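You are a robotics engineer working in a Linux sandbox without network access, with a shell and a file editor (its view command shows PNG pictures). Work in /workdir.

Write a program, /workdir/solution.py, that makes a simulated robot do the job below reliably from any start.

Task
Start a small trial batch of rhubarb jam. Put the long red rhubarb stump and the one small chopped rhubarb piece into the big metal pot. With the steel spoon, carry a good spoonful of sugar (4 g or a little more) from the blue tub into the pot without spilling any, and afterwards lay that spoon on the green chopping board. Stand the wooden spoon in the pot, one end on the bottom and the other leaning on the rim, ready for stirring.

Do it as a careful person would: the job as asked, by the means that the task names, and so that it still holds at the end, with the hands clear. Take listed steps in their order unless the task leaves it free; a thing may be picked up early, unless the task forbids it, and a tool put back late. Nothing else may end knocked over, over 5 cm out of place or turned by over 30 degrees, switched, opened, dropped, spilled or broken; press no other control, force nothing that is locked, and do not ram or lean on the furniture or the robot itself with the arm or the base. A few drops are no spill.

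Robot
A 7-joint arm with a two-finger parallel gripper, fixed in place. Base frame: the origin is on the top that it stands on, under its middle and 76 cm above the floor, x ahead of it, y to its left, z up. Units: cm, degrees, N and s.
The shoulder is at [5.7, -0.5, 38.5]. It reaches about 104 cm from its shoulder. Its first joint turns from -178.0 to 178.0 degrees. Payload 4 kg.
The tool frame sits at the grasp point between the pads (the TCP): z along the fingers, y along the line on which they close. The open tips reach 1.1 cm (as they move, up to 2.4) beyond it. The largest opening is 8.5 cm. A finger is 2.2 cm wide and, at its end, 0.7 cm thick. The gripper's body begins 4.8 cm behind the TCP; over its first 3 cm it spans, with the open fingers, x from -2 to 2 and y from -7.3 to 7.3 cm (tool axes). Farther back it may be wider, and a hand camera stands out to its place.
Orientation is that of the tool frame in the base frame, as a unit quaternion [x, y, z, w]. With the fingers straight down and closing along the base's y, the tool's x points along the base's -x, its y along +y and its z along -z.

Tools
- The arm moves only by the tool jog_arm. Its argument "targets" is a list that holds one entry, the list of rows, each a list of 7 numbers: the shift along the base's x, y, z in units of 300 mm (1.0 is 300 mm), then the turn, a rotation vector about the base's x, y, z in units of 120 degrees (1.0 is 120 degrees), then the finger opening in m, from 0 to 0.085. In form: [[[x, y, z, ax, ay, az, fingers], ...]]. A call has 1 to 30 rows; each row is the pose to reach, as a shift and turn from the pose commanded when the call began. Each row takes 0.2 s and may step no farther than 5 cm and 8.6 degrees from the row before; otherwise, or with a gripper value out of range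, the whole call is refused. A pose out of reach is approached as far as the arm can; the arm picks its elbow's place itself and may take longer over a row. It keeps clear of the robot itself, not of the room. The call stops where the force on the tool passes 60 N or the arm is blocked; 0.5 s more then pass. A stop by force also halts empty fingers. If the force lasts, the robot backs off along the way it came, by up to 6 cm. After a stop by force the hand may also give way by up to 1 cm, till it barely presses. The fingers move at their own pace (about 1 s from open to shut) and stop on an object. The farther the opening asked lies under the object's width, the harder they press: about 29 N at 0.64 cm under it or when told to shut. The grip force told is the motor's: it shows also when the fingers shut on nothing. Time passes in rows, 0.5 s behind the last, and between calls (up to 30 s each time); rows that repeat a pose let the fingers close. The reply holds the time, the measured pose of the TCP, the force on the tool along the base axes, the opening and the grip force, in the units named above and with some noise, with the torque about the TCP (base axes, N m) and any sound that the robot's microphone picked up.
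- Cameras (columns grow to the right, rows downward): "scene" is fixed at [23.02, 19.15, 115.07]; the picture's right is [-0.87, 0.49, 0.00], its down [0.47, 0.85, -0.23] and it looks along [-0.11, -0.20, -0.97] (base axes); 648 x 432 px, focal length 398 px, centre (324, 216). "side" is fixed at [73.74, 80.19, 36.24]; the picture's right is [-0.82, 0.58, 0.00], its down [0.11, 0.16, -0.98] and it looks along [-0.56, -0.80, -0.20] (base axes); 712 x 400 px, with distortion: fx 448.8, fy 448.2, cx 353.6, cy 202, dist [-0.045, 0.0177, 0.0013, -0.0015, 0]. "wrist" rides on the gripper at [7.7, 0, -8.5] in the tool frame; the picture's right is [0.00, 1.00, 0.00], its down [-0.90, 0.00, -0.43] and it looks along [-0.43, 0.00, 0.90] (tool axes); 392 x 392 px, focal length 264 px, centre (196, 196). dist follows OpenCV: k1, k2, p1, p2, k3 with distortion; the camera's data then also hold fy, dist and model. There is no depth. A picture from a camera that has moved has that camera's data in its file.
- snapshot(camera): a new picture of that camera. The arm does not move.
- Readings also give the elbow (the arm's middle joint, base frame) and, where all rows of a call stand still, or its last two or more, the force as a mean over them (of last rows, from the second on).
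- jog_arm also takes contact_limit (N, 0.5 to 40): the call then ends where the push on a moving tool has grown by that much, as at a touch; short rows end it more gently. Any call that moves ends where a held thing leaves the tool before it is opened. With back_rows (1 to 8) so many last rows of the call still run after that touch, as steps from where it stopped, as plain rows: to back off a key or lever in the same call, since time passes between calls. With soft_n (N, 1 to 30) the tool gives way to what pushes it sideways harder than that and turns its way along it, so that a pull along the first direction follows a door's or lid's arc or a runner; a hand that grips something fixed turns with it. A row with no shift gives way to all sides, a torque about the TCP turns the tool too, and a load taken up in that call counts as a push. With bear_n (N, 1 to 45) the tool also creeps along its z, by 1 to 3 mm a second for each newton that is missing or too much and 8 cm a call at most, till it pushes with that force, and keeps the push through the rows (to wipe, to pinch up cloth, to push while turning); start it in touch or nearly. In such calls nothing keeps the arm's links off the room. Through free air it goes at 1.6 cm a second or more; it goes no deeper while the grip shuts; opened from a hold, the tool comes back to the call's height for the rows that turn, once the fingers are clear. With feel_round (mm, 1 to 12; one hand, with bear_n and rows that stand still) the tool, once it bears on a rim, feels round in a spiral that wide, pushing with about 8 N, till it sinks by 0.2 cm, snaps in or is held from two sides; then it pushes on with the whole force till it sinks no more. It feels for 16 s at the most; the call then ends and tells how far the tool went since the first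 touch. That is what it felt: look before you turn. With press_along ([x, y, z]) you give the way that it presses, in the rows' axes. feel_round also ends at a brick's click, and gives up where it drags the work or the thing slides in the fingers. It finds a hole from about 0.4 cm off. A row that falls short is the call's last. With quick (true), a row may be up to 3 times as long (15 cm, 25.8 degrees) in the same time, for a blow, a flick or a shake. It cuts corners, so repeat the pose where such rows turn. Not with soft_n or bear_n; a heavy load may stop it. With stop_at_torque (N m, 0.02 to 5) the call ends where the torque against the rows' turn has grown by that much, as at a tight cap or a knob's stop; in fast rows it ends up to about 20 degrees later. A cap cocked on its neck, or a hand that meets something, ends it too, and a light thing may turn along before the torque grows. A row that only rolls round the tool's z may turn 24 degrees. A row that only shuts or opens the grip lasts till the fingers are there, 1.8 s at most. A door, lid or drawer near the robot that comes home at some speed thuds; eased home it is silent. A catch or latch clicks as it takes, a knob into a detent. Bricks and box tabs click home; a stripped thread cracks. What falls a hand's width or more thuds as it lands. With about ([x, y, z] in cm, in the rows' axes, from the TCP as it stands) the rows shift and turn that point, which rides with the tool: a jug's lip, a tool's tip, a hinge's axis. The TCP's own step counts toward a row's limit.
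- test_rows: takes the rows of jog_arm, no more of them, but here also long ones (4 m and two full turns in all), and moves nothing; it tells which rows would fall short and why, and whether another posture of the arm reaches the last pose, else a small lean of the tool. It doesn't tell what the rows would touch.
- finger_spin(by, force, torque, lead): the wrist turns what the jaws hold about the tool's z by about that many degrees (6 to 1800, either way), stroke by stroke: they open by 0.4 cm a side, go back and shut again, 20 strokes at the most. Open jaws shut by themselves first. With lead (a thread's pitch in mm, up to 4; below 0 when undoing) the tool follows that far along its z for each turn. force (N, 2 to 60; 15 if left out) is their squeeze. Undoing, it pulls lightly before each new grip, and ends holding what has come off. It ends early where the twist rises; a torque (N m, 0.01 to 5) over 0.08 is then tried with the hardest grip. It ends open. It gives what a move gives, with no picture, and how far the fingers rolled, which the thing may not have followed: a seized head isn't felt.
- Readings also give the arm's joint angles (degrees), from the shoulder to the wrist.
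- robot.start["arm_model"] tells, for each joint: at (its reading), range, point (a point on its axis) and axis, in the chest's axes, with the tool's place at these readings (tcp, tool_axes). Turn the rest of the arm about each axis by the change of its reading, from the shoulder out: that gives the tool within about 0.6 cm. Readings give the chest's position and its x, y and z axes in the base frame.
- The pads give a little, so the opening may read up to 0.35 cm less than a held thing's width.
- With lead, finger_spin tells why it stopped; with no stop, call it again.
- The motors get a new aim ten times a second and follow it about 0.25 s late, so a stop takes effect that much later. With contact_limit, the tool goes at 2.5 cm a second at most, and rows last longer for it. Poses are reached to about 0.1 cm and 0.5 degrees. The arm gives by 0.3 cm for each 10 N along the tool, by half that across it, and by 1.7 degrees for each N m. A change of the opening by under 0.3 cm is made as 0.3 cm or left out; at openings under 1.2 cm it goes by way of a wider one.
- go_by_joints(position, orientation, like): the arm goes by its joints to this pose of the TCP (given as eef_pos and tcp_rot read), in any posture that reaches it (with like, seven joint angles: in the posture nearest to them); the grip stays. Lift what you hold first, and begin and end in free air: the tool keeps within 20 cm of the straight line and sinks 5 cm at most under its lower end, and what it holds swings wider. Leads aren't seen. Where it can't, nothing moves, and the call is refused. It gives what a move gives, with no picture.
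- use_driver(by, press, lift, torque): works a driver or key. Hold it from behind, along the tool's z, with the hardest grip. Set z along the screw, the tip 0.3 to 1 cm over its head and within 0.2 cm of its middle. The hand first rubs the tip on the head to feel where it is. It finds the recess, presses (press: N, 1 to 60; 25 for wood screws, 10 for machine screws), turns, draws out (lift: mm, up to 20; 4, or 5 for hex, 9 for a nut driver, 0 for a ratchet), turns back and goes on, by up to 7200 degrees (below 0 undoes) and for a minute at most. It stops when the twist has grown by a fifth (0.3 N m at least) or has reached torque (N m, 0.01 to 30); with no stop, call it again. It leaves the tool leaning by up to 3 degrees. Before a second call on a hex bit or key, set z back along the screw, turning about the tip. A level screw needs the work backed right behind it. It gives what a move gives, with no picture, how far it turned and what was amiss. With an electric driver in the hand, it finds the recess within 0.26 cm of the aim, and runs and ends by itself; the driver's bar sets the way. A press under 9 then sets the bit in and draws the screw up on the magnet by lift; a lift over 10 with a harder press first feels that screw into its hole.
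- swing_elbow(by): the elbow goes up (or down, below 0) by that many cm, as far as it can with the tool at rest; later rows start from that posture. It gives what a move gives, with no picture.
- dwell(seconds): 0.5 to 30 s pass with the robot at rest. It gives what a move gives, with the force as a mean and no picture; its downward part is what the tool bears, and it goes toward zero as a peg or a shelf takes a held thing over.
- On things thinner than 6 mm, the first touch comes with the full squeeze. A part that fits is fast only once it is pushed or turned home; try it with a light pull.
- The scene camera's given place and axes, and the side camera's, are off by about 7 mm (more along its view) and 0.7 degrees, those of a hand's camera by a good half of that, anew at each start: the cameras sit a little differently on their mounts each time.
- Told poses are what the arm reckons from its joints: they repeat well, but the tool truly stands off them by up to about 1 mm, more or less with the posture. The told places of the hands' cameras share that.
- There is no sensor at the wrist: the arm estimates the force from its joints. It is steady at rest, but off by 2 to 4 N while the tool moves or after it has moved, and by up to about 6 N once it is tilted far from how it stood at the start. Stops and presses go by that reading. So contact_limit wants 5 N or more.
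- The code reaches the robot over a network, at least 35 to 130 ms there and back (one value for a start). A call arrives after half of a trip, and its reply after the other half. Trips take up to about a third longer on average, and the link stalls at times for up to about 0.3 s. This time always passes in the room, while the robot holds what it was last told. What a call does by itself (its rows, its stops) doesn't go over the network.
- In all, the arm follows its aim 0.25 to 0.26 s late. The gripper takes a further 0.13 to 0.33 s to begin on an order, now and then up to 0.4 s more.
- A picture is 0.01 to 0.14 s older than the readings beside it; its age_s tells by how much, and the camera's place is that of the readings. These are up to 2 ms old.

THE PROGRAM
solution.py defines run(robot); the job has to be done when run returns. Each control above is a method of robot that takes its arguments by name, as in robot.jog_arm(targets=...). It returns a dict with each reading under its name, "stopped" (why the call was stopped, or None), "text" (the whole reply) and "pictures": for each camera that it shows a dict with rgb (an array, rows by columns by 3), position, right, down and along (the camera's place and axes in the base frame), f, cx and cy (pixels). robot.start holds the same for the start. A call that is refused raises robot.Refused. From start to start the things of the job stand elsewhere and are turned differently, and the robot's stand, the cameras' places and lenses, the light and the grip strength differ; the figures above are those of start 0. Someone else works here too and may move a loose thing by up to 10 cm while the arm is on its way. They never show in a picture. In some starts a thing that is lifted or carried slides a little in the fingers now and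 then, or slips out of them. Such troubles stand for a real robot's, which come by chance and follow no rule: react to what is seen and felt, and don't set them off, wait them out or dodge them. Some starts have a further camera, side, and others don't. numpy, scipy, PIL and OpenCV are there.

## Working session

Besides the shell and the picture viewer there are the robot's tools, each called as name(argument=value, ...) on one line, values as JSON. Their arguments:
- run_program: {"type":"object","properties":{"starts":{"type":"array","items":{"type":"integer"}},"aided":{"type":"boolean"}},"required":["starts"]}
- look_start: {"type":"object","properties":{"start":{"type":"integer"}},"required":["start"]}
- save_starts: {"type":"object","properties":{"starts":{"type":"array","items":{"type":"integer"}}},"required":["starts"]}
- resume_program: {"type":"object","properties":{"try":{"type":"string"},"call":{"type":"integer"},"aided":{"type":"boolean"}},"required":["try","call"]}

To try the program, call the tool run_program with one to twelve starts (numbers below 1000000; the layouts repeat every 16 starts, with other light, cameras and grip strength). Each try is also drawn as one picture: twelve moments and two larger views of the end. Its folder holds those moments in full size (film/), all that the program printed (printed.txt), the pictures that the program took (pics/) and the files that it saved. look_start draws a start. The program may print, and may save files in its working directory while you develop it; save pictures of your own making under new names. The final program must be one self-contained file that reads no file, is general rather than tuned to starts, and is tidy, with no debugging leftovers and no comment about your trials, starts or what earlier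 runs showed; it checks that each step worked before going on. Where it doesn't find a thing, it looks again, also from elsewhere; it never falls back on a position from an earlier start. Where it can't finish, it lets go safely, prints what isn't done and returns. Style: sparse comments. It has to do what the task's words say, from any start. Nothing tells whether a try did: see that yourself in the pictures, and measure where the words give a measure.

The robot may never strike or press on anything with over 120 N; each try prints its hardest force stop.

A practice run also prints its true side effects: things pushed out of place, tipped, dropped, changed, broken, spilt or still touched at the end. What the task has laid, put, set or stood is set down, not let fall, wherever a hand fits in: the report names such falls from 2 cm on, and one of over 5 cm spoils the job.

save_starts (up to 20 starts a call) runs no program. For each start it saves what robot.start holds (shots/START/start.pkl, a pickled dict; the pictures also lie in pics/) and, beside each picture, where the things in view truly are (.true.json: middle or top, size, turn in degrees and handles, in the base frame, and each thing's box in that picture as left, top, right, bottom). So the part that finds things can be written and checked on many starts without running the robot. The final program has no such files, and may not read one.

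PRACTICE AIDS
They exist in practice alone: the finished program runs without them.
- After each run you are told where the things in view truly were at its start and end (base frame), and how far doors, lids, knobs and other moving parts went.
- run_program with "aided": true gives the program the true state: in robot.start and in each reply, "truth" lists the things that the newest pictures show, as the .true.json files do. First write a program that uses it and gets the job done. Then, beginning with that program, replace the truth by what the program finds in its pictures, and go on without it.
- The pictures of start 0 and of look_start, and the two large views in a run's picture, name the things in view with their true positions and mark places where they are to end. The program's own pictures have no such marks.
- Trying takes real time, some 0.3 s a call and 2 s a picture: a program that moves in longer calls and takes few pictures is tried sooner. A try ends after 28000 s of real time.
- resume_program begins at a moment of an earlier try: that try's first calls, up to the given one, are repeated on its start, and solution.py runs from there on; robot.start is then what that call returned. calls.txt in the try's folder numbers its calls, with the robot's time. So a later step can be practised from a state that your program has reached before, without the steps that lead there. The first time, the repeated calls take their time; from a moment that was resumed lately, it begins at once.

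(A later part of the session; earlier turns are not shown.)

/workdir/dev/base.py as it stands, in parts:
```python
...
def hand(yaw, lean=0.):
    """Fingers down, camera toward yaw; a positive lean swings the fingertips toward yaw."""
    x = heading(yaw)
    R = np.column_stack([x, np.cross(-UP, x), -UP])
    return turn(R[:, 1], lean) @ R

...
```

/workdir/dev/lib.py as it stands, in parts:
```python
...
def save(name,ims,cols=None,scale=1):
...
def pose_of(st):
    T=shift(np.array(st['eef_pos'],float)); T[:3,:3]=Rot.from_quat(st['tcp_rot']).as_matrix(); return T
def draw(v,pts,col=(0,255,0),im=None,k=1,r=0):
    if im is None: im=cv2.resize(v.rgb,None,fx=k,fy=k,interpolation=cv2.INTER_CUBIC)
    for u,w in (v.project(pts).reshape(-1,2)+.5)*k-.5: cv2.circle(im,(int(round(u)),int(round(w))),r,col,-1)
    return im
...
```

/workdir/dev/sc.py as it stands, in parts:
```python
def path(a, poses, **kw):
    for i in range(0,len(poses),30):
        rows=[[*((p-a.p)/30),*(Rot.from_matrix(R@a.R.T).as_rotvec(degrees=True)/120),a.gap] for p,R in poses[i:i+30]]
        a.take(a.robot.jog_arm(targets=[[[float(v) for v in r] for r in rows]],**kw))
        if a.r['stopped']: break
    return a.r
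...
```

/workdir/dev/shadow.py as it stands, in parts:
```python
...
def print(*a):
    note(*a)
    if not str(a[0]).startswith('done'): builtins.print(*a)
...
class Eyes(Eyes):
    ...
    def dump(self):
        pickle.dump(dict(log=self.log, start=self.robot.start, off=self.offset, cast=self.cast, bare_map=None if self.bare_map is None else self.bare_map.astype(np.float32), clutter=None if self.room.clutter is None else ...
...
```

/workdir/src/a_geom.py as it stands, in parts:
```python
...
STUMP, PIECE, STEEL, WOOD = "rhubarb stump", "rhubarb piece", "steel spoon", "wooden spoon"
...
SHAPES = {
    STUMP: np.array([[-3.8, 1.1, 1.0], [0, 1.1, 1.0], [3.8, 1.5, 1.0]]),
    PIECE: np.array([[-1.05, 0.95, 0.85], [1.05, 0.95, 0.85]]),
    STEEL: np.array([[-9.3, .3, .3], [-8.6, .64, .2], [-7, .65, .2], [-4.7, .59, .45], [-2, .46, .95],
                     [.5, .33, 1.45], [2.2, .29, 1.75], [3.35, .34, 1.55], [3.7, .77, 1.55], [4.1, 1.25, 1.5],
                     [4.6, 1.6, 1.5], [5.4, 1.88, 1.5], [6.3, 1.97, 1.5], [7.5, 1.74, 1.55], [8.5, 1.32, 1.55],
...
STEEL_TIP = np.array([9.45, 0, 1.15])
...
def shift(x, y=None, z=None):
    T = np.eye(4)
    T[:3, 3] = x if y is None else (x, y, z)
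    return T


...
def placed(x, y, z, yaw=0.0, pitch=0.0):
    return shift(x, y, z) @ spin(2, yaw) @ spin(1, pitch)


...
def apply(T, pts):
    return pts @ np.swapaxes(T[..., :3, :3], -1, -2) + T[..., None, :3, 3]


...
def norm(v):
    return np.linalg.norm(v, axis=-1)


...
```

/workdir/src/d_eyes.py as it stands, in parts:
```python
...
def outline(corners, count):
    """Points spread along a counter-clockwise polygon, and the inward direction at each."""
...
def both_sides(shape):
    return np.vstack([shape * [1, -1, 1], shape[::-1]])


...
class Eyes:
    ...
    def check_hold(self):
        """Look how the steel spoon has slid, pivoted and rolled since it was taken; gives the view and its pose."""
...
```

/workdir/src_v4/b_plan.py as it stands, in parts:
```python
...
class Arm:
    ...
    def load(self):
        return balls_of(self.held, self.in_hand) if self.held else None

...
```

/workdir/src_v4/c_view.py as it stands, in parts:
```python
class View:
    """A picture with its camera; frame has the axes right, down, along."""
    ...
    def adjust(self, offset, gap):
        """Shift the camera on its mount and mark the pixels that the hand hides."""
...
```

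```bash
cd /workdir && for s in 73 86 88 82; do echo == $s; cat runs/038_start$s/printed.txt | head -40; cat runs/038_start$s/shadow.txt | tail -40; done; ls runs/038_start73
```

```text
== 73
pitch 50
setback: the steel spoon has slid in the fingers
setback: the steel spoon has slid in the fingers
setback: the steel spoon has slid in the fingers
about 8.8 g of sugar on the spoon
pitch 50
  offset [-0.62  0.    0.64] cast [ 0.08 -0.12  0.  ]
    0/4   pot             0.70 dx -0.12 dy -0.07 dz  0.00 yaw    1.0 
    0/4   sugar tub       0.58 dx -0.06 dy  0.16 
    0/4   chopping board  0.67 dx  0.15 dy -0.19 dz  0.00 yaw    0.5 
    0/4   wooden spoon    0.60 dx -0.06 dy -0.04 dz  0.00 yaw    0.2 
    0/4   steel spoon     0.77 dx -0.11 dy -0.35 dz  0.00 yaw    1.6 
   21/52  sugar tub       0.88 dx  0.04 dy -0.00 [0.2 0. ]
  level 9.96069162583466
   24/60  steel spoon     0.77 dx -0.22 dy -0.05 dz  0.00 yaw    1.0 [0.32 0.56]
   25/62  steel spoon     0.77 dx  0.00 dy -0.07 dz  0.00 yaw    0.6 [0.22 0.38]
   26/78  steel spoon     0.80 dx -0.20 dy -0.00 dz  0.10 yaw    0.5 [0.14 0.54]
   27/80  steel spoon     0.79 dx -0.17 dy  0.01 dz  0.10 yaw    0.7 [0.04 0.19]
   28/85  hold gap 0.92 change [-0.    0.06  0.  ] -0.0 roll 2 true centre [(array([ 0.24, -0.07,  0.89]), 4)]
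   29/91  sugar tub       0.58 dx -0.05 dy -0.13 [0.16 0.  ]
   30/92  hold gap 0.92 change [-0.   -0.01  0.  ] -0.0 roll -1 true centre [(array([0.24, 0.07, 0.94]), 1)]
setback: the steel spoon has slid in the fingers
   31/93  hold gap 0.92 change [-0.   -0.02  0.  ] -0.0 roll -1 true centre [(array([0.24, 0.08, 0.95]), 1)]
   32/97  sugar tub       0.59 dx -0.05 dy -0.13 [0.01 0.  ]
   33/98  hold gap 0.92 change [0. 0. 0.] -0.0 roll 0 true centre [(array([0.24, 0.06, 0.89]), 2)]
setback: the steel spoon has slid in the fingers
   34/99  hold gap 0.92 change [ 0. -0.  0.] -0.0 roll 0 true centre [(array([0.24, 0.06, 0.9 ]), 2)]
   35/103 sugar tub       0.59 dx -0.08 dy -0.16 [0.03 0.  ]
   36/104 hold gap 0.92 change [ 0. -0.  0.] -0.0 roll 0 true centre [(array([0.24, 0.06, 0.9 ]), 2)]
setback: the steel spoon has slid in the fingers
   37/105 hold gap 0.92 change [ 0. -0.  0.] -0.0 roll 0 true centre [(array([0.24, 0.06, 0.9 ]), 2)]
   38/109 sugar tub       0.57 dx -0.09 dy -0.11 [0.05 0.  ]
   39/110 hold gap 0.92 change [ 0. -0.  0.] -0.0 roll 0 true centre [(array([0.34, 0.07, 0.88]), 3)]
   40/115 hold gap 0.92 change [0. 0. 0.] -0.0 roll 0 true centre [(array([0.33, 0.07, 0.87]), 3)]
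   40/115 load 8.8
about 8.8 g of sugar on the spoon
== 86
pitch 48
setback: the steel spoon has been moved
setback: no clear way for the arm
setback: no clear way for the arm
about 1.8 g of sugar on the spoon
pitch 48
  offset [0.05 0.24 0.36] cast [ 0.04 -0.09  0.  ]
    0/4   pot             0.70 dx -0.11 dy -0.31 dz  0.00 yaw   -1.0 
    0/4   sugar tub       0.50 dx -0.38 dy  0.18 
    0/4   chopping board  0.70 dx  0.40 dy -0.08 dz  0.00 yaw   -0.1 
    0/4   wooden spoon    0.60 dx -0.12 dy -0.29 dz  0.00 yaw   -0.1 
    0/4   steel spoon     0.68 dx  0.26 dy -0.06 dz  0.00 yaw   -1.7 
   21/52  sugar tub       0.81 dx -0.04 dy  0.08 [0.35 0.  ]
  level 10.05214465217152
   24/60  steel spoon     0.76 dx  0.18 dy  0.04 dz  0.00 yaw   -0.9 [0.14 0.79]
   25/62  steel spoon     0.36 NOT FOUND dx -9.04 dy -0.50 dz  0.50 yaw -173.1 
   26/67  steel spoon     0.68 dx -0.15 dy  0.13 dz  0.50 yaw    0.4 [6.11 0.26]
setback: the steel spoon has been moved
   27/71  steel spoon     0.72 dx -0.12 dy -0.09 dz  0.50 yaw    0.8 [0.22 0.46]
   28/73  steel spoon     0.60 dx  0.02 dy -0.02 dz  0.50 yaw    1.6 [0.15 0.83]
   29/89  steel spoon     0.70 dx -0.28 dy -0.13 dz  0.60 yaw   -2.1 [ 1.58 25.2 ]
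setback: no clear way for the arm
   30/92  steel spoon     0.74 dx -0.19 dy -0.12 dz  0.60 yaw   -1.7 [0.08 0.41]
   31/94  steel spoon     0.71 dx -0.17 dy -0.09 dz  0.60 yaw   -1.7 [0.04 0.03]
   32/110 steel spoon     0.68 dx -0.34 dy  0.03 dz  0.50 yaw    1.1 [ 0.81 27.49]
setback: no clear way for the arm
   33/113 steel spoon     0.70 dx -0.20 dy -0.11 dz  0.50 yaw    0.8 [0.2  0.26]
   34/115 steel spoon     0.71 dx -0.13 dy -0.05 dz  0.50 yaw    1.0 [0.09 0.15]
   35/131 steel spoon     0.72 dx -0.30 dy -0.01 dz  0.50 yaw    1.1 [0.15 0.99]
   36/133 steel spoon     0.71 dx -0.33 dy -0.03 dz  0.50 yaw    0.4 [0.04 0.64]
   37/138 hold gap 0.92 change [-0.01 -0.35  0.05] -0.4 roll -15 true centre [(array([0.27, 0.05, 0.85]), 14)]
   38/144 sugar tub       0.52 dx -0.13 dy -0.20 [0.29 0.  ]
   39/145 hold gap 0.92 change [-0.   -0.13  0.01] -0.1 roll -5 true centre [(array([0.35, 0.11, 0.88]), 2)]
   40/150 hold gap 0.88 change [-1.    0.02 -0.48] 4.8 roll 0 true centre [(array([1.27, 0.03, 1.37]), 3)]
   40/150 load 1.8
about 1.8 g of sugar on the spoon
== 88
pitch 46
setback: the steel spoon slipped out of the fingers
setback: the steel spoon slipped out of the fingers
setback: the steel spoon has slid in the fingers
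setback: no clear way for the arm
about 6.3 g of sugar on the spoon
pitch 46
  offset [-0.05 -0.43  0.46] cast [ 0.04 -0.1   0.  ]
    0/4   pot             0.69 dx -0.14 dy  0.04 dz  0.00 yaw    1.0 
    0/4   sugar tub       0.49 dx  0.22 dy  0.39 
    0/4   chopping board  0.70 dx  0.09 dy -0.44 dz  0.00 yaw    0.7 
    0/4   wooden spoon    0.56 dx -0.17 dy  0.03 dz  0.00 yaw    0.8 
    0/4   steel spoon     0.64 dx -0.22 dy  0.48 dz  0.00 yaw    2.1 
   21/52  sugar tub       0.76 dx  0.05 dy -0.07 [0.49 0.  ]
  level 9.851972927822192
   24/60  steel spoon     0.77 dx -0.11 dy  0.17 dz  0.00 yaw    1.0 [0.33 1.05]
   25/62  steel spoon     0.69 dx -0.01 dy  0.04 dz  0.00 yaw    1.0 [0.16 0.03]
setback: the steel spoon slipped out of the fingers
   26/71  steel spoon     0.72 dx -0.28 dy  0.03 dz  0.60 yaw    0.0 [8.08 6.18]
   27/74  steel spoon     0.71 dx -0.14 dy  0.16 dz  0.60 yaw   -0.4 [0.18 0.46]
   28/76  steel spoon     0.66 dx -0.13 dy  0.04 dz  0.60 yaw   -0.4 [0.12 0.  ]
setback: the steel spoon slipped out of the fingers
   29/84  steel spoon     0.55 dx -0.21 dy  0.23 dz  0.50 yaw    2.1 [ 8.58 19.55]
   30/87  steel spoon     0.58 dx -0.09 dy  0.22 dz  0.50 yaw    1.9 [0.12 0.27]
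   31/89  steel spoon     0.66 dx -0.12 dy  0.13 dz  0.50 yaw    1.5 [0.1  0.38]
   32/106 steel spoon     0.69 dx -0.28 dy  0.08 dz  0.60 yaw   -1.0 [0.4  3.81]
   33/108 steel spoon     0.72 dx -0.09 dy -0.03 dz  0.60 yaw   -1.2 [0.22 0.26]
   34/113 hold gap 0.93 change [-0.01  0.36  0.05] -0.4 roll 16 true centre [(array([ 0.02, -0.03,  0.96]), 16)]
   35/118 sugar tub       0.54 dx  0.12 dy  0.03 [0.12 0.  ]
   36/119 hold gap 0.28 change [-3.49  0.79 -1.03] 10.3 roll 19 true centre [(array([3.08, 0.26, 2.38]), 77)]
setback: the steel spoon has slid in the fingers
   37/120 hold gap 0.28 change [ 0.02 -0.    0.02] -0.0 roll 0 true centre [(array([3.05, 0.26, 2.37]), 77)]
   38/134 steel spoon     0.58 dx -0.07 dy  0.11 dz  0.60 yaw   -1.7 [ 3.14 13.58]
setback: no clear way for the arm
   39/137 steel spoon     0.72 dx -0.17 dy  0.14 dz  0.60 yaw   -1.7 [0.11 0.03]
   40/139 steel spoon     0.69 dx  0.03 dy  0.02 dz  0.60 yaw   -1.7 [0.23 0.03]
   41/155 steel spoon     0.77 dx -0.09 dy  0.17 dz  0.10 yaw    0.4 [0.4  1.79]
   42/157 steel spoon     0.82 dx -0.12 dy  0.11 dz  0.10 yaw    0.4 [0.06 0.  ]
   43/162 hold gap 0.93 change [-0.    0.03  0.  ] -0.0 roll 1 true centre [(array([0.16, 0.03, 0.93]), 3)]
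   44/168 sugar tub       0.53 dx  0.09 dy -0.07 [0.1 0. ]
   45/169 hold gap 0.87 change [-0.29  0.03 -0.12] 2.0 roll 1 true centre [(array([0.12, 0.02, 0.82]), 2)]
   46/174 hold gap 0.87 change [-0.32 -0.   -0.19] 1.0 roll 0 true centre [(array([0.05, 0.02, 0.93]), 2)]
   46/174 load 6.3
about 6.3 g of sugar on the spoon
== 82
pitch 47
about 6.3 g of sugar on the spoon
pitch 47
  offset [-0.19 -0.36 -0.1 ] cast [ 0.04 -0.06  0.  ]
    0/6   pot             0.66 dx  0.05 dy -0.36 dz  0.00 yaw   -1.0 
    0/6   sugar tub       0.49 dx -0.58 dy -0.09 
    0/6   chopping board  0.64 dx  0.53 dy  0.21 dz  0.00 yaw   -0.1 
    0/6   wooden spoon    0.65 dx  0.07 dy -0.47 dz  0.00 yaw   -0.4 
    0/6   steel spoon     0.75 dx -0.21 dy  0.48 dz  0.00 yaw   -1.0 
   21/54  sugar tub       0.77 dx -0.10 dy  0.18 [0.55 0.  ]
  level 9.945856678733719
   24/62  steel spoon     0.77 dx  0.13 dy  0.21 dz  0.00 yaw   -0.2 [0.44 0.84]
   25/64  steel spoon     0.81 dx -0.04 dy  0.09 dz  0.00 yaw   -0.1 [0.21 0.07]
   26/81  steel spoon     0.75 dx -0.19 dy -0.18 dz  0.00 yaw   -0.1 [0.18 0.2 ]
   27/83  steel spoon     0.80 dx -0.24 dy -0.05 dz  0.00 yaw   -0.1 [0.14 0.03]
   28/88  hold gap 0.92 change [-0.  0.  0.] -0.0 roll 0 true centre [(array([ 0.27, -0.02,  0.98]), 0)]
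   29/94  sugar tub       0.52 dx -0.00 dy -0.10 [0.3 0. ]
   30/95  hold gap 0.92 change [-0.   -0.02  0.  ] -0.0 roll -1 true centre [(array([ 0.23, -0.12,  0.85]), 3)]
   31/100 hold gap 0.88 change [-2.06 -0.   -0.73] 7.1 roll 0 true centre [(array([ 1.78, -0.06,  1.29]), 12)]
   31/100 load 6.3
about 6.3 g of sugar on the spoon
calls.txt
film
film.png
log.pkl
pics
printed.txt
shadow.txt
solution.py
```

```bash
cd /workdir && echo '{"038_start75":3,"038_start108":8,"038_start71":5,"038_start73":4,"038_start67":4,"038_start81":5,"038_start82":3,"038_start83":4,"038_start85":7,"038_start86":4,"038_start87":7,"038_start88":7}' > dev/weights.json && python3 dev/sg.py && cat src/c_view.py
```

```text
class View:
    """A picture with its camera; frame has the axes right, down, along."""

    def __init__(self, picture, mount=np.eye(4)):
        self.rgb = np.asarray(picture["rgb"], np.float32)
        self.frame = shift(np.array(picture["position"], float))
        axes = np.column_stack([picture[k] for k in ("right", "down", "along")])
        self.frame[:3, :3] = Rot.from_matrix(axes).as_matrix()
        self.focal = np.array([picture["f"], picture.get("fy", picture["f"])], float)
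        self.centre = np.array([picture["cx"], picture["cy"]], float) - 0.5
        self.hand = self.frame @ np.linalg.inv(mount)
        self.usable = np.ones(self.rgb.shape[:2], np.uint8)
        self.depth = np.full(self.rgb.shape[:2], np.nan, np.float32)

    @property
    def eye(self):
        return self.frame[:3, 3]

    def project(self, p):
        local = (p - self.eye) @ self.frame[:3, :3]
        return local[..., :2] / local[..., 2:].clip(0.5) * self.focal + self.centre

    def rays(self, uv):
        flat = (uv - self.centre) / self.focal
        return np.concatenate([flat, np.ones_like(flat[..., :1])], -1) @ self.frame[:3, :3].T

    def covered_by(self, corners):
        """The pixels behind the convex body with these corners."""
        mask = np.zeros(self.usable.shape, np.uint8)
        corners = corners[(corners - self.eye) @ self.frame[:3, 2] > 0.5]
        if len(corners):
            cv2.fillConvexPoly(mask, cv2.convexHull(self.project(corners).astype(np.int32)), 1)
        return mask > 0

    def adjust(self, offset, gap):
        """Shift the camera on its mount and mark the pixels that the hand hides."""
        self.frame[:3, 3] += self.hand[:3, :3] @ offset
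        self.usable[:] = 1
        for side in (-1, 1):
            tip = 1.4 + (FINGER_REACH - 1.1) * np.sqrt(max(0, 1 - (gap / OPEN) ** 2))
            pad = box((-1.3, 1.3), (gap / 2 - 0.15, gap / 2 + 1.1), (-3, tip))
            link = np.vstack([box((-2, 2), (gap / 2 + 0.3, gap / 2 + 2.6), (tip - 5.5, tip - 4.2)),
                              box((-2, 2), (1.2, 6), (-6, -5.5))])
            back = np.vstack([box((-1, 1), (gap / 2, gap / 2 + 1.6), (tip - 1.2, tip - 1)), link])
            for part in (pad, link, back, box((-2, 2), (0, 4), (-6, -4.6))):
                self.usable[self.covered_by(apply(self.hand, part * [1, side, 1]))] = 0


def box(*spans):
    return np.array(list(itertools.product(*spans)), float)


def sample(image, uv, outside=0):
    """The image's values at any array of pixel places."""
    flat = uv.reshape(-1, 2).astype(np.float32)
    grid = np.resize(flat, (len(flat) // 1024 + 1, 1024, 2))
    values = cv2.remap(image, grid, None, cv2.INTER_LINEAR, borderValue=(outside,) * 4)
    return values.reshape(-1, *image.shape[2:])[:len(flat)].reshape(uv.shape[:-1] + image.shape[2:])


def blur(image, sigma):
    return cv2.GaussianBlur(image, (0, 0), sigma)


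def climb(score, start, spans, rounds=4, count=7):
    """Grid search that closes in on the best of score(candidates)."""
    best, spans = np.array(start, float), np.array(spans, float)
    for n in np.broadcast_to(count, rounds):
        candidates = best + box(*[np.linspace(-s, s, n if s else 1) for s in spans])
        values = score(candidates)
        best, spans = candidates[values.argmax()], spans * 2.4 / (n - 1)
    return best, values.max()


def mount_offset(views, gap):
    """How far the hand's camera sits off its told place, from the light side faces of the open pads."""
    gray = np.log(np.mean([v.rgb.mean(2) for v in views], 0) + 8)
    inner, outer = gap / 2, gap / 2 + 0.7
    edges = [((1.1, y, z), (0, way, 0)) for y, way in ((inner, 1), (outer, -1)) for z in np.linspace(-2.4, 0.6, 10)]
    edges += [((1.1, y, -2.65), (0, 0, 1)) for y in np.linspace(inner + 0.15, outer - 0.15, 5)]
    places, inward = np.vstack([edges, np.array(edges) * [1, -1, 1]]).transpose(1, 0, 2)
    view, offset = views[0], np.zeros(3)
    for span, count, sigma, step in ((1.8, 31, 1.5, 0.1), (0.2, 9, 0.7, 0.05)):
        image = blur(gray, sigma)

        def score(offsets):
            inside, outside = (sample(image, view.project(apply(view.hand, places + k * inward - offsets[:, None])),
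                                      np.nan) for k in (step, -step))
            return np.nan_to_num(np.tanh((inside - outside) / 0.3)).mean(1)

        offset, _ = climb(score, offset, [span] * 3, 2, (count, 5))
    return offset


def stereo(view, others, near, far):
    """Points that match between a view and others taken beside it; leaves their depths in the view."""
    def texture(v):
        image = blur(v.rgb, 0.6)
        return (image - blur(image, 3)) * v.usable[..., None]

    def window(a, b):
        return cv2.blur(cv2.transform(a * b, np.ones((1, 3))), (7, 7))

    size = view.usable.shape[::-1]
    K = np.array([[view.focal[0], 0, view.centre[0]], [0, view.focal[1], view.centre[1]], [0, 0, 1]])
    baseline = max(norm(o.eye - view.eye) for o in others)
    inverse = np.arange(1 / far, 1 / near, 1 / (baseline * view.focal[0]))
    own = texture(view)
    power = window(own, own) + 4
    each = np.zeros((len(others), len(inverse), *view.usable.shape), np.float32)
    for other, scores in zip(others, each):
        image, move = texture(other), np.linalg.inv(other.frame) @ view.frame
        for k, w in enumerate(inverse):
            H = K @ (move[:3, :3] + np.outer(move[:3, 3], [0, 0, w])) @ np.linalg.inv(K)
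            seen = cv2.warpPerspective(image, H, size, flags=cv2.INTER_LINEAR | cv2.WARP_INVERSE_MAP)
            scores[k] = window(own, seen) / np.sqrt(power * (window(seen, seen) + 4))
    scores = (each.mean(0) + each.min(0)) / 2
    best = scores[1:-1].argmax(0)[None] + 1
    before, top, after = (np.take_along_axis(scores, best + k, 0)[0] for k in (-1, 0, 1))
    rival = np.where(abs(np.arange(len(inverse))[:, None, None] - best) > 3, scores, -1).max(0)
    good = (top > 0.62) & (top - rival > 0.06) & (top >= np.maximum(before, after)) & (view.usable > 0)
    level = np.where(good, best[0], -9).astype(np.int16)
    cv2.filterSpeckles(level, -9, 60, 1)
    rows, cols = np.nonzero(level >= 0)
    fine = (best[0] + (after - before) / (2 * (2 * top - before - after) + 1e-6))[rows, cols]
    view.depth[rows, cols] = depth = 1 / np.interp(fine, np.arange(len(inverse)), inverse)
    return view.eye + view.rays(np.column_stack([cols, rows])) * depth[:, None]


def solid_parts(points, views):
    """The points on a centimetre grid, without those that most views see through and without stray clusters."""
    beyond = np.array([sample(v.depth, v.project(points), np.nan) - (points - v.eye) @ v.frame[:3, 2] for v in views])
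    points = points[(abs(beyond) < 3).sum(0) > (beyond > 3).sum(0)]
    cells, counts = np.unique(np.round(points), axis=0, return_counts=True)
    cells = cells[counts >= 2]
    links = cKDTree(cells).sparse_distance_matrix(cKDTree(cells), 2.1)
    labels = connected_components(links)[1]
    return cells[np.bincount(labels)[labels] >= 20]
```

View /workdir/pics/pick.png

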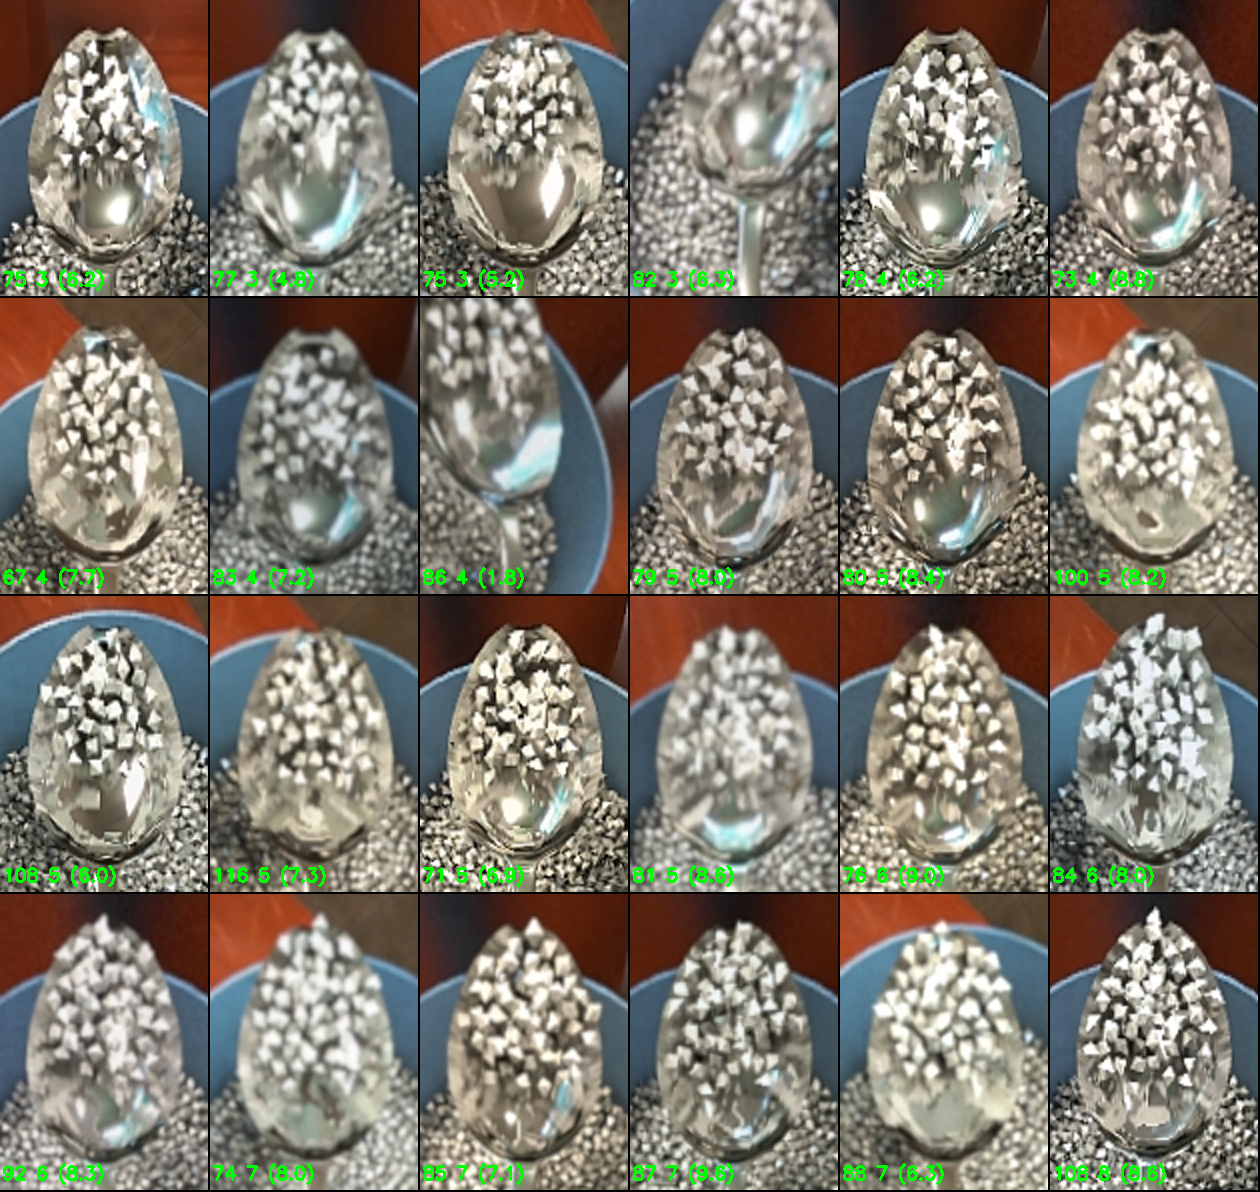

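```bash
cd /workdir && cat dev/lib.py; cat dev/shadow.py; cat dev/holds.py | head -60
```

```text
import pickle,time,glob,sys,os,json
from PIL import Image
for _f in sorted(glob.glob('/workdir/src/[a-z]_*.py')): exec(compile(open(_f).read(),_f,'exec'))
np.set_printoptions(precision=2,suppress=True,linewidth=200)
def save(name,ims,cols=None,scale=1):
    if not isinstance(ims,list): ims=[ims]
    ims=[np.clip(i,0,255).astype(np.uint8) for i in ims]
    ims=[np.dstack([i]*3) if i.ndim==2 else i for i in ims]
    if scale!=1: ims=[cv2.resize(i,None,fx=scale,fy=scale,interpolation=cv2.INTER_CUBIC if scale>1 else cv2.INTER_AREA) for i in ims]
    cols=cols or len(ims); h=max(i.shape[0] for i in ims)+2; w=max(i.shape[1] for i in ims)+2
    M=np.zeros((-(-len(ims)//cols)*h,cols*w,3),np.uint8)
    for k,i in enumerate(ims): M[k//cols*h:k//cols*h+i.shape[0],k%cols*w:k%cols*w+i.shape[1]]=i
    Image.fromarray(M).save('/workdir/pics/'+name+'.png')
def pose_of(st):
    T=shift(np.array(st['eef_pos'],float)); T[:3,:3]=Rot.from_quat(st['tcp_rot']).as_matrix(); return T
def draw(v,pts,col=(0,255,0),im=None,k=1,r=0):
    if im is None: im=cv2.resize(v.rgb,None,fx=k,fy=k,interpolation=cv2.INTER_CUBIC)
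    for u,w in (v.project(pts).reshape(-1,2)+.5)*k-.5: cv2.circle(im,(int(round(u)),int(round(w))),r,col,-1)
    return im
_src=open('/workdir/dev/truth_eyes.py').read(); exec(_src[:_src.index('class Eyes')])
def load_run(run,off=None):
    d=pickle.load(open(f'/workdir/runs/{run}/log.pkl','rb'))
    d['mount']=np.linalg.inv(pose_of(d['start']))@View(d['start']['pictures']['wrist']).frame
    vs=[View(e['view'],d['mount']) for e in d['log']]
    sv=[v for v,e in zip(vs,d['log']) if ('survey',) in e['use']]
    d['off']=mount_offset(sv,8.53) if off is None else off
    for v,e in zip(vs,d['log']):
        v.adjust(d['off'],e['gap']); v.e=e
    d['views']=vs; d['survey']=sv
    return d


import pickle, time, builtins
TRUE = {STUMP: 'rhubarb stump', PIECE: 'rhubarb piece', STEEL: 'spoon', WOOD: 'wooden spoon', POT: 'stock pot', TUB: 'sugar tub', BOARD: 'chopping board'}
def note(*a):
    with open('shadow.txt', 'a') as f: builtins.print(*a, file=f)
def print(*a):
    note(*a)
    if not str(a[0]).startswith('done'): builtins.print(*a)
def true_pose(name, truth):
    for t in truth:
        if t['name'] == TRUE[name]:
            T = placed(t['centre'][0], t['centre'][1], t['foot_top_z'][0], t['yaw'])
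            return T @ shift(0, 1.75, 0) if name == BOARD else T
def err(name,T,G):
    if T is None or G is None: return 'none'
    if name==STUMP: G=G@shift(0,.35,0)
    E=np.linalg.inv(G)@T; p={PIECE:90,BOARD:180,POT:180}.get(name,360)
    return f'dx {E[0,3]:5.2f} dy {E[1,3]:5.2f} dz {E[2,3]:5.2f} yaw {(yaw_of(E)+p/2)%p-p/2:6.1f}' if name not in (TUB,) else f'dx {T[0,3]-G[0,3]:5.2f} dy {T[1,3]-G[1,3]:5.2f}'
class Tap:
    def __init__(s, robot): s.robot, s.count = robot, 0
    def __getattr__(s, n):
        f = getattr(s.robot, n)
        if n not in ('jog_arm', 'snapshot', 'go_by_joints', 'dwell'): return f
        def g(**k):
            s.count += 1; s.last = f(**k); return s.last
        return g
class Arm(Arm):
    def __init__(self, robot, room): super().__init__(Tap(robot), room)
class Eyes(Eyes):
    def __init__(self, robot, arm, room):
        super().__init__(arm.robot, arm, room); self.log = []
        np.set_printoptions(precision=2, suppress=True, linewidth=200)
    def dump(self):
        pickle.dump(dict(log=self.log, start=self.robot.start, off=self.offset, cast=self.cast, bare_map=None if self.bare_map is None else self.bare_map.astype(np.float32), clutter=None if self.room.clutter is None else self.room.clutter.data), open('log.pkl', 'wb'))
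    def shoot(self):
        v = super().shoot(); r = self.robot.last
        t = r.get('truth', [])
        v.truth = t['things'] if isinstance(t, dict) else t
        v.entry = dict(view=r['pictures']['wrist'], pose=self.arm.pose.copy(), q=self.arm.q.copy(), call=self.robot.count, gap=self.arm.gap, truth=v.truth, held=self.arm.held, in_hand=self.arm.in_hand, as_taken=self.arm.as_taken, use=[], things=dict(self.things))
        v.k = len(self.log); self.log.append(v.entry); self.last = v; v.tag = f'  {v.k:3}/{self.robot.count:<3}'
        if v.k > 20: self.dump()
        return v
    def calibrate(self, views):
        super().calibrate(views)
        for v in views: v.entry['use'].append(('survey',))
        note('  offset', self.offset, 'cast', self.cast)
    def find(self, name, views, near=None, reach=85):
        ok = super().find(name, views, near, reach)
        for v in views: v.entry['use'].append(('find', name, near, reach))
        note(views[-1 if len(views) == 4 else 0].tag + 'v' * (len(views) == 4), f'{name:15} {self.hunch[1]:.2f}', err(name, self.things.get(name), true_pose(name, sum([v.truth for v in views[::-1]], []))) if ok else 'NOT FOUND ' + err(name, self.hunch[0], true_pose(name, sum([v.truth for v in views[::-1]], []))), '' if near is None or not ok else np.array(apart(near, self.things[name])))
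        return ok
    def check_hold(self):
        before = self.arm.in_hand
        v, T = super().check_hold()
        v.entry['use'].append(('hold',)); v.entry['fit'] = T
        E = np.linalg.inv(before) @ self.arm.in_hand
        note(v.tag, f'hold gap {self.arm.gap} change', E[:3, 3], round(np.degrees(np.arcsin(-E[2, 0])), 1), 'roll', round(np.degrees(np.arcsin(E[2, 1]))), 'true centre', [((np.linalg.inv(v.hand @ self.arm.in_hand) @ [*t['centre'], 1])[:3], t['tilt']) for t in v.truth if t['name'] == 'spoon'])
        return v, T
    def sugar_level(self, views):
        for v in views: v.entry['use'].append(('level',))
        z = super().sugar_level(views); note('  level', z)
        return z
    def sugar_on_spoon(self):
        g = super().sugar_on_spoon(); self.last.entry['use'].append(('load', g)); self.dump(); note(self.last.tag, f'load {g:.1f}')
        return g
exec(open('dev/t22.py').read().rsplit('if __name__',1)[0])
def true_hold(t):
    """poses that agree with the truth entry, best first"""
    p,r=np.meshgrid(np.arange(-30,30,.1),np.arange(0,95,.25)); P,R=np.radians(p),np.radians(r)
    ext=18.9*abs(np.sin(P))+3.9*abs(np.cos(P)*np.sin(R))+1.8*abs(np.cos(P)*np.cos(R))
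    tilt=np.degrees(np.arccos(np.cos(P)*np.cos(R)))
    dz=2.6*np.sin(P)-0.06*np.cos(P)*np.cos(R)
    c=((ext-np.diff(t['foot_top_z']))/.05)**2+((tilt-t['tilt'])/.3)**2+((dz-(t['handles'][0][2]-t['centre'][2]))/.05)**2
    k=np.unravel_index(c.argmin(),c.shape); return p[k],r[k]
out=[]
for run in sorted(os.listdir('runs')):
    f=f'runs/{run}/log.pkl'
    if run<'015' or not os.path.exists(f) or run[:3] in('017','018','019','020'): continue
    d=load_run(run); e=eyes_for(d); first=None
    M=np.linalg.inv(pose_of(d['start']))@View(d['start']['pictures']['wrist']).frame
    for k,v in enumerate(d['views']):
        t=[t for t in v.e['truth'] if t['name']=='spoon']
        if v.e['held']!=STEEL: first=None; continue
        if first is None: first=v.e['in_hand']
        if not t or t[0]['tilt']>30: continue
        t=t[0]; p,r=true_hold(t)
        v=View(v.e['view'],M); v.adjust(d['off'],d['log'][k]['gap'])
        G=placed(*t['centre'],t['yaw'],p)@shift(0,0,-.9)
        E=np.linalg.inv(v.hand@first)@G
        lean=np.degrees(np.arcsin(np.linalg.inv(first)[0,2]))
        out.append(dict(lab=f'{run[9:]}#{k}',view=v,cast=e.cast.copy(),first=first,G=G,roll=r,gap=d['log'][k]['gap'],lean=lean))
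        print(out[-1]['lab'].ljust(6),f"lean {lean:4.0f} gap {out[-1]['gap']:.2f} moved",E[:3,3],f'pitch {np.degrees(np.arcsin(-E[2,0])):5.1f} yaw {yaw_of(E):4.1f} |roll| {r:4.1f} drift {norm(v.hand[:3,3]-d["log"][k]["pose"][:3,3]):.2f}')
pickle.dump([{**o,'view':o['view'].__dict__} for o in out],open('/tmp/holds.pkl','wb'))
```

```bash
cd /workdir && cat > dev/hs.py <<'EOF'
exec(open('/workdir/dev/lib.py').read())
def hold_samples():
    f='/tmp/hs.pkl'; S=pickle.load(open(f,'rb')) if os.path.exists(f) else {}
    for run in sorted(os.listdir('/workdir/runs')):
        p=f'/workdir/runs/{run}/log.pkl'
        if run in S or not os.path.exists(p) or run<'021': continue
        d=pickle.load(open(p,'rb')); st=d['start']; S[run]=[]
        if 'off' not in d: continue
        mount=np.linalg.inv(pose_of(st))@View(st['pictures']['wrist']).frame
        for k,e in enumerate(d['log']):
            if ('hold',) in e['use'] and 'as_taken' in e:
                v=View(e['view'],mount); v.adjust(d['off'],e['gap']); v.rgb=v.rgb.astype(np.uint8); v.depth=None
                g=[u[1] for u in e['use'] if u[0]=='load']
                S[run].append(dict(run=run,k=k,view=v.__dict__,fit=e.get('fit'),g=g[0] if g else None,gap=e['gap'],as_taken=e['as_taken'],in_hand=e['in_hand'],truth=[t for t in e['truth'] if t['name']=='spoon']))
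        pickle.dump(S,open(f,'wb'))
    out=[]
    for run in S:
        for s in S[run]:
            s=dict(s); v=View.__new__(View); v.__dict__=dict(s['view']); v.rgb=v.rgb.astype(np.float32); s['view']=v; out.append(s)
    return out
if __name__=='__main__':
    S=hold_samples(); print(len(S))
    ims=[]
    for s in S:
        if s['run'] in ('038_start82','038_start86') and s['g'] is not None:
            pts=outline(both_sides(SHAPES[STEEL][4:]), 130)[0]
            im=draw(s['view'],apply(s['fit'],pts),k=2)
            draw(s['view'],apply(s['view'].hand@s['as_taken'],pts),(255,0,0),im,k=2)
            ims.append(im); print(s['truth'])
    save('pick',ims)
EOF
python3 dev/hs.py
```

```text
231
[{'name': 'spoon', 'centre': [14.5, -31.2, 18.6], 'size': [18.9, 3.9, 1.8], 'yaw': 61.0, 'tilt': 12, 'foot_top_z': [15.7, 21.5], 'handles': [[13.3, -33.5, 19.1]]}]
[{'name': 'spoon', 'centre': [12.1, -28.5, 19.1], 'size': [18.9, 3.9, 1.8], 'yaw': 29.0, 'tilt': 3, 'foot_top_z': [17.9, 20.4], 'handles': [[9.8, -29.8, 19.2]]}]
```

View /workdir/pics/pick.png

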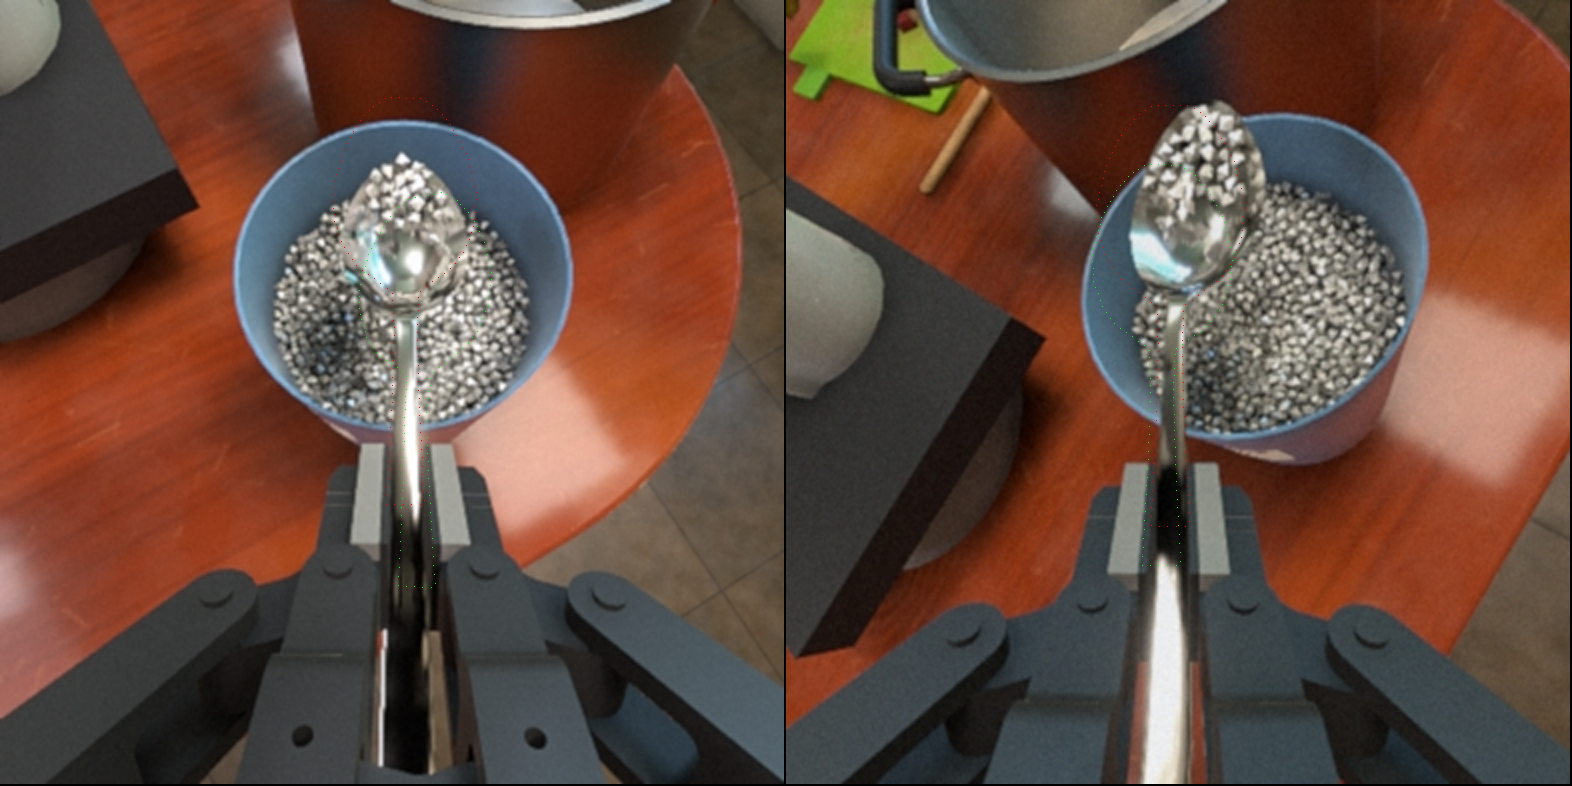

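```bash
cd /workdir && cat > dev/t56.py <<'EOF'
exec(open('/workdir/dev/hs.py').read().rsplit("if __name__",1)[0])
import types
from multiprocessing import Pool
def true_pose(t):
    p,r=np.meshgrid(np.arange(-30,30,.1),np.arange(0,95,.25)); P,R=np.radians(p),np.radians(r)
    ext=18.9*abs(np.sin(P))+3.9*abs(np.cos(P)*np.sin(R))+1.8*abs(np.cos(P)*np.cos(R))
    tilt=np.degrees(np.arccos(np.cos(P)*np.cos(R)))
    dz=2.6*np.sin(P)-0.06*np.cos(P)*np.cos(R)
    c=((ext-np.diff(t['foot_top_z']))/.05)**2+((tilt-t['tilt'])/.3)**2+((dz-(t['handles'][0][2]-t['centre'][2]))/.05)**2
    k=np.unravel_index(c.argmin(),c.shape); return placed(*t['centre'],t['yaw'],p[k])@shift(0,0,-.9),r[k]
S=[s for s in hold_samples() if s['truth'] and s['truth'][0]['tilt']<30 and s['gap']>0.5]
def refit(i):
    s=S[i]
    e=Eyes.__new__(Eyes); e.shoot=lambda:s['view']
    e.arm=types.SimpleNamespace(as_taken=s['as_taken'],in_hand=s['in_hand'],gap=s['gap'],grams=0 if s['g'] is None else 1)
    e.roll=np.degrees(np.arcsin((np.linalg.inv(s['as_taken'])@s['in_hand'])[2,1]))
    v,T=e.check_hold()
    G,r=true_pose(s['truth'][0])
    tip=(np.linalg.inv(G)@T@[*STEEL_TIP,1])[:3]-STEEL_TIP
    E=np.linalg.inv(s['view'].hand@s['as_taken'])@G
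    F=np.linalg.inv(s['view'].hand@s['as_taken'])@T
    return tip,np.degrees(np.arcsin(-E[2,0])),np.degrees(np.arcsin(-F[2,0])),r,np.degrees(np.arcsin(F[2,1])),E[:3,3],F[:3,3],T
if __name__=='__main__':
    with Pool(4) as p: R=p.map(refit,range(len(S)))
    tips=np.array([r[0] for r in R]); med=np.median(tips,0); print(len(S),'median',med)
    ld=np.array([s['g'] is not None for s in S])
    for name,m in (('empty',~ld),('loaded',ld)):
        e=norm(tips[m]-med); pe=np.array([r[1]-r[2] for r in R])[m]
        print(name,m.sum(),'tip err pct',np.percentile(e,[50,90,97,100]),'pitch err',np.percentile(abs(pe-np.median(pe)),[50,90,97,100]))
    for s,r in zip(S,R):
        if norm(r[0]-med)>.7 or abs(r[1])>5 or abs(r[1]-r[2])>4: print(s['run'],s['k'],s['g'] and round(s['g'],1),s['gap'],'tip',r[0]-med,f'pitch true {r[1]:.1f} fit {r[2]:.1f} |roll in world| {r[3]:.0f} fit {r[4]:.0f}','moved',r[5],r[6])
    pickle.dump([r[-1] for r in R],open('/tmp/refit.pkl','wb'))
EOF
nproc; time python3 dev/t56.py
```

```text
2
229 median [-0.07  0.    0.  ]
empty 153 tip err pct [0.15 0.24 0.34 1.15] pitch err [0.38 1.06 1.48 1.89]
loaded 76 tip err pct [0.17 0.36 1.32 2.02] pitch err [0.46 1.57 4.82 5.66]
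022_start54 44 0.3 0.77 tip [-0.1  0.  -0.2] pitch true 8.4 fit 8.8 |roll in world| 3 fit 0 moved [-1.59  0.12 -0.64] [-1.79  0.03 -0.75]
022_start54 46 None 0.66 tip [-0.06  0.19 -0.04] pitch true 10.2 fit 10.7 |roll in world| 4 fit 1 moved [-2.54 -0.08 -0.89] [-2.67  0.03 -0.81]
022_start56 43 0.2 0.85 tip [-0.06 -0.01  0.17] pitch true 5.8 fit 5.1 |roll in world| 4 fit 1 moved [-0.9   0.1  -0.51] [-1.02  0.1  -0.44]
022_start56 45 None 0.75 tip [-0.01  0.05 -0.04] pitch true 7.5 fit 7.5 |roll in world| 4 fit 4 moved [-1.53  0.09 -0.63] [-1.61  0.06 -0.65]
023_start59 46 7.7 0.92 tip [-0.51  0.06  0.68] pitch true 3.9 fit -0.2 |roll in world| 3 fit -6 moved [-0.04 -0.   -0.28] [-0.51  0.11 -0.23]
023_start59 48 0.4 0.92 tip [-0.32  0.18  1.33] pitch true 3.8 fit -2.0 |roll in world| 8 fit 15 moved [-0.01 -0.02 -0.34] [-0.22  0.28  0.07]
024_start58 53 None 0.76 tip [-0.65 -0.83 -0.47] pitch true 6.8 fit 8.3 |roll in world| 4 fit -4 moved [-1.94  0.19 -0.67] [-2.72 -0.63 -0.83]
024_start59 49 5.4 0.92 tip [-0.5   0.22  1.01] pitch true 5.9 fit 0.5 |roll in world| 0 fit 16 moved [-0.16  0.03 -0.47] [-0.57  0.03 -0.24]
028_start58 101 0.1 0.92 tip [ 0.11 -0.    0.35] pitch true 5.7 fit 3.7 |roll in world| 0 fit 2 moved [-0.8   0.05 -0.39] [-0.72  0.09 -0.37]
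036_start70 41 9.0 0.9 tip [-0.09  0.06  0.21] pitch true 6.0 fit 5.0 |roll in world| 0 fit 1 moved [-0.24  0.   -0.38] [-0.38  0.09 -0.32]
036_start70 42 None 0.9 tip [-0.11  0.05  0.21] pitch true 6.0 fit 5.3 |roll in world| 0 fit 1 moved [-0.24  0.   -0.38] [-0.4   0.08 -0.26]
036_start70 43 6.0 0.9 tip [-0.02  0.13  0.09] pitch true 6.1 fit 6.1 |roll in world| 0 fit 0 moved [-0.29 -0.03 -0.37] [-0.37  0.09 -0.27]
036_start70 45 0.1 0.9 tip [-0.04  0.15  0.04] pitch true 6.0 fit 5.9 |roll in world| 1 fit 2 moved [-0.31  0.02 -0.38] [-0.42  0.09 -0.33]
036_start71 40 None 0.88 tip [-0.21  0.07  0.13] pitch true 13.3 fit 14.1 |roll in world| 19 fit 16 moved [-0.28  0.06 -0.87] [-0.51  0.31 -0.49]
036_start71 51 None 0.83 tip [0.11 0.06 0.  ] pitch true 5.1 fit 5.2 |roll in world| 6 fit 0 moved [-0.81 -0.15 -0.45] [-0.77  0.01 -0.44]
036_start71 52 6.2 0.77 tip [-0.03  0.05  0.05] pitch true 7.2 fit 6.6 |roll in world| 2 fit 1 moved [-1.92 -0.1  -0.65] [-2.02 -0.07 -0.68]
036_start71 54 0.2 0.68 tip [-0.02  0.09 -0.01] pitch true 6.7 fit 6.9 |roll in world| 1 fit 0 moved [-2.4  -0.11 -0.8 ] [-2.49 -0.04 -0.77]
038_start108 28 None 0.83 tip [-0.04 -0.    0.09] pitch true 5.2 fit 4.5 |roll in world| 3 fit -0 moved [-0.6  -0.15 -0.35] [-0.7  -0.03 -0.36]
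038_start75 31 5.2 0.81 tip [ 0.04 -0.04 -0.04] pitch true 5.9 fit 5.6 |roll in world| 2 fit -1 moved [-0.94  0.01 -0.43] [-0.97 -0.03 -0.51]
038_start82 31 6.3 0.88 tip [-1.77 -0.88  0.32] pitch true 11.5 fit 6.7 |roll in world| 2 fit -17 moved [-0.31 -0.08 -0.55] [-2.07 -0.66 -0.61]
038_start86 40 1.8 0.88 tip [-1.31  1.36 -0.71] pitch true 0.4 fit 5.1 |roll in world| 2 fit 2 moved [ 0.35 -0.44 -0.05] [-1.01  0.25 -0.47]
real	0m46.911s
user	1m26.902s
sys	0m5.421s
```

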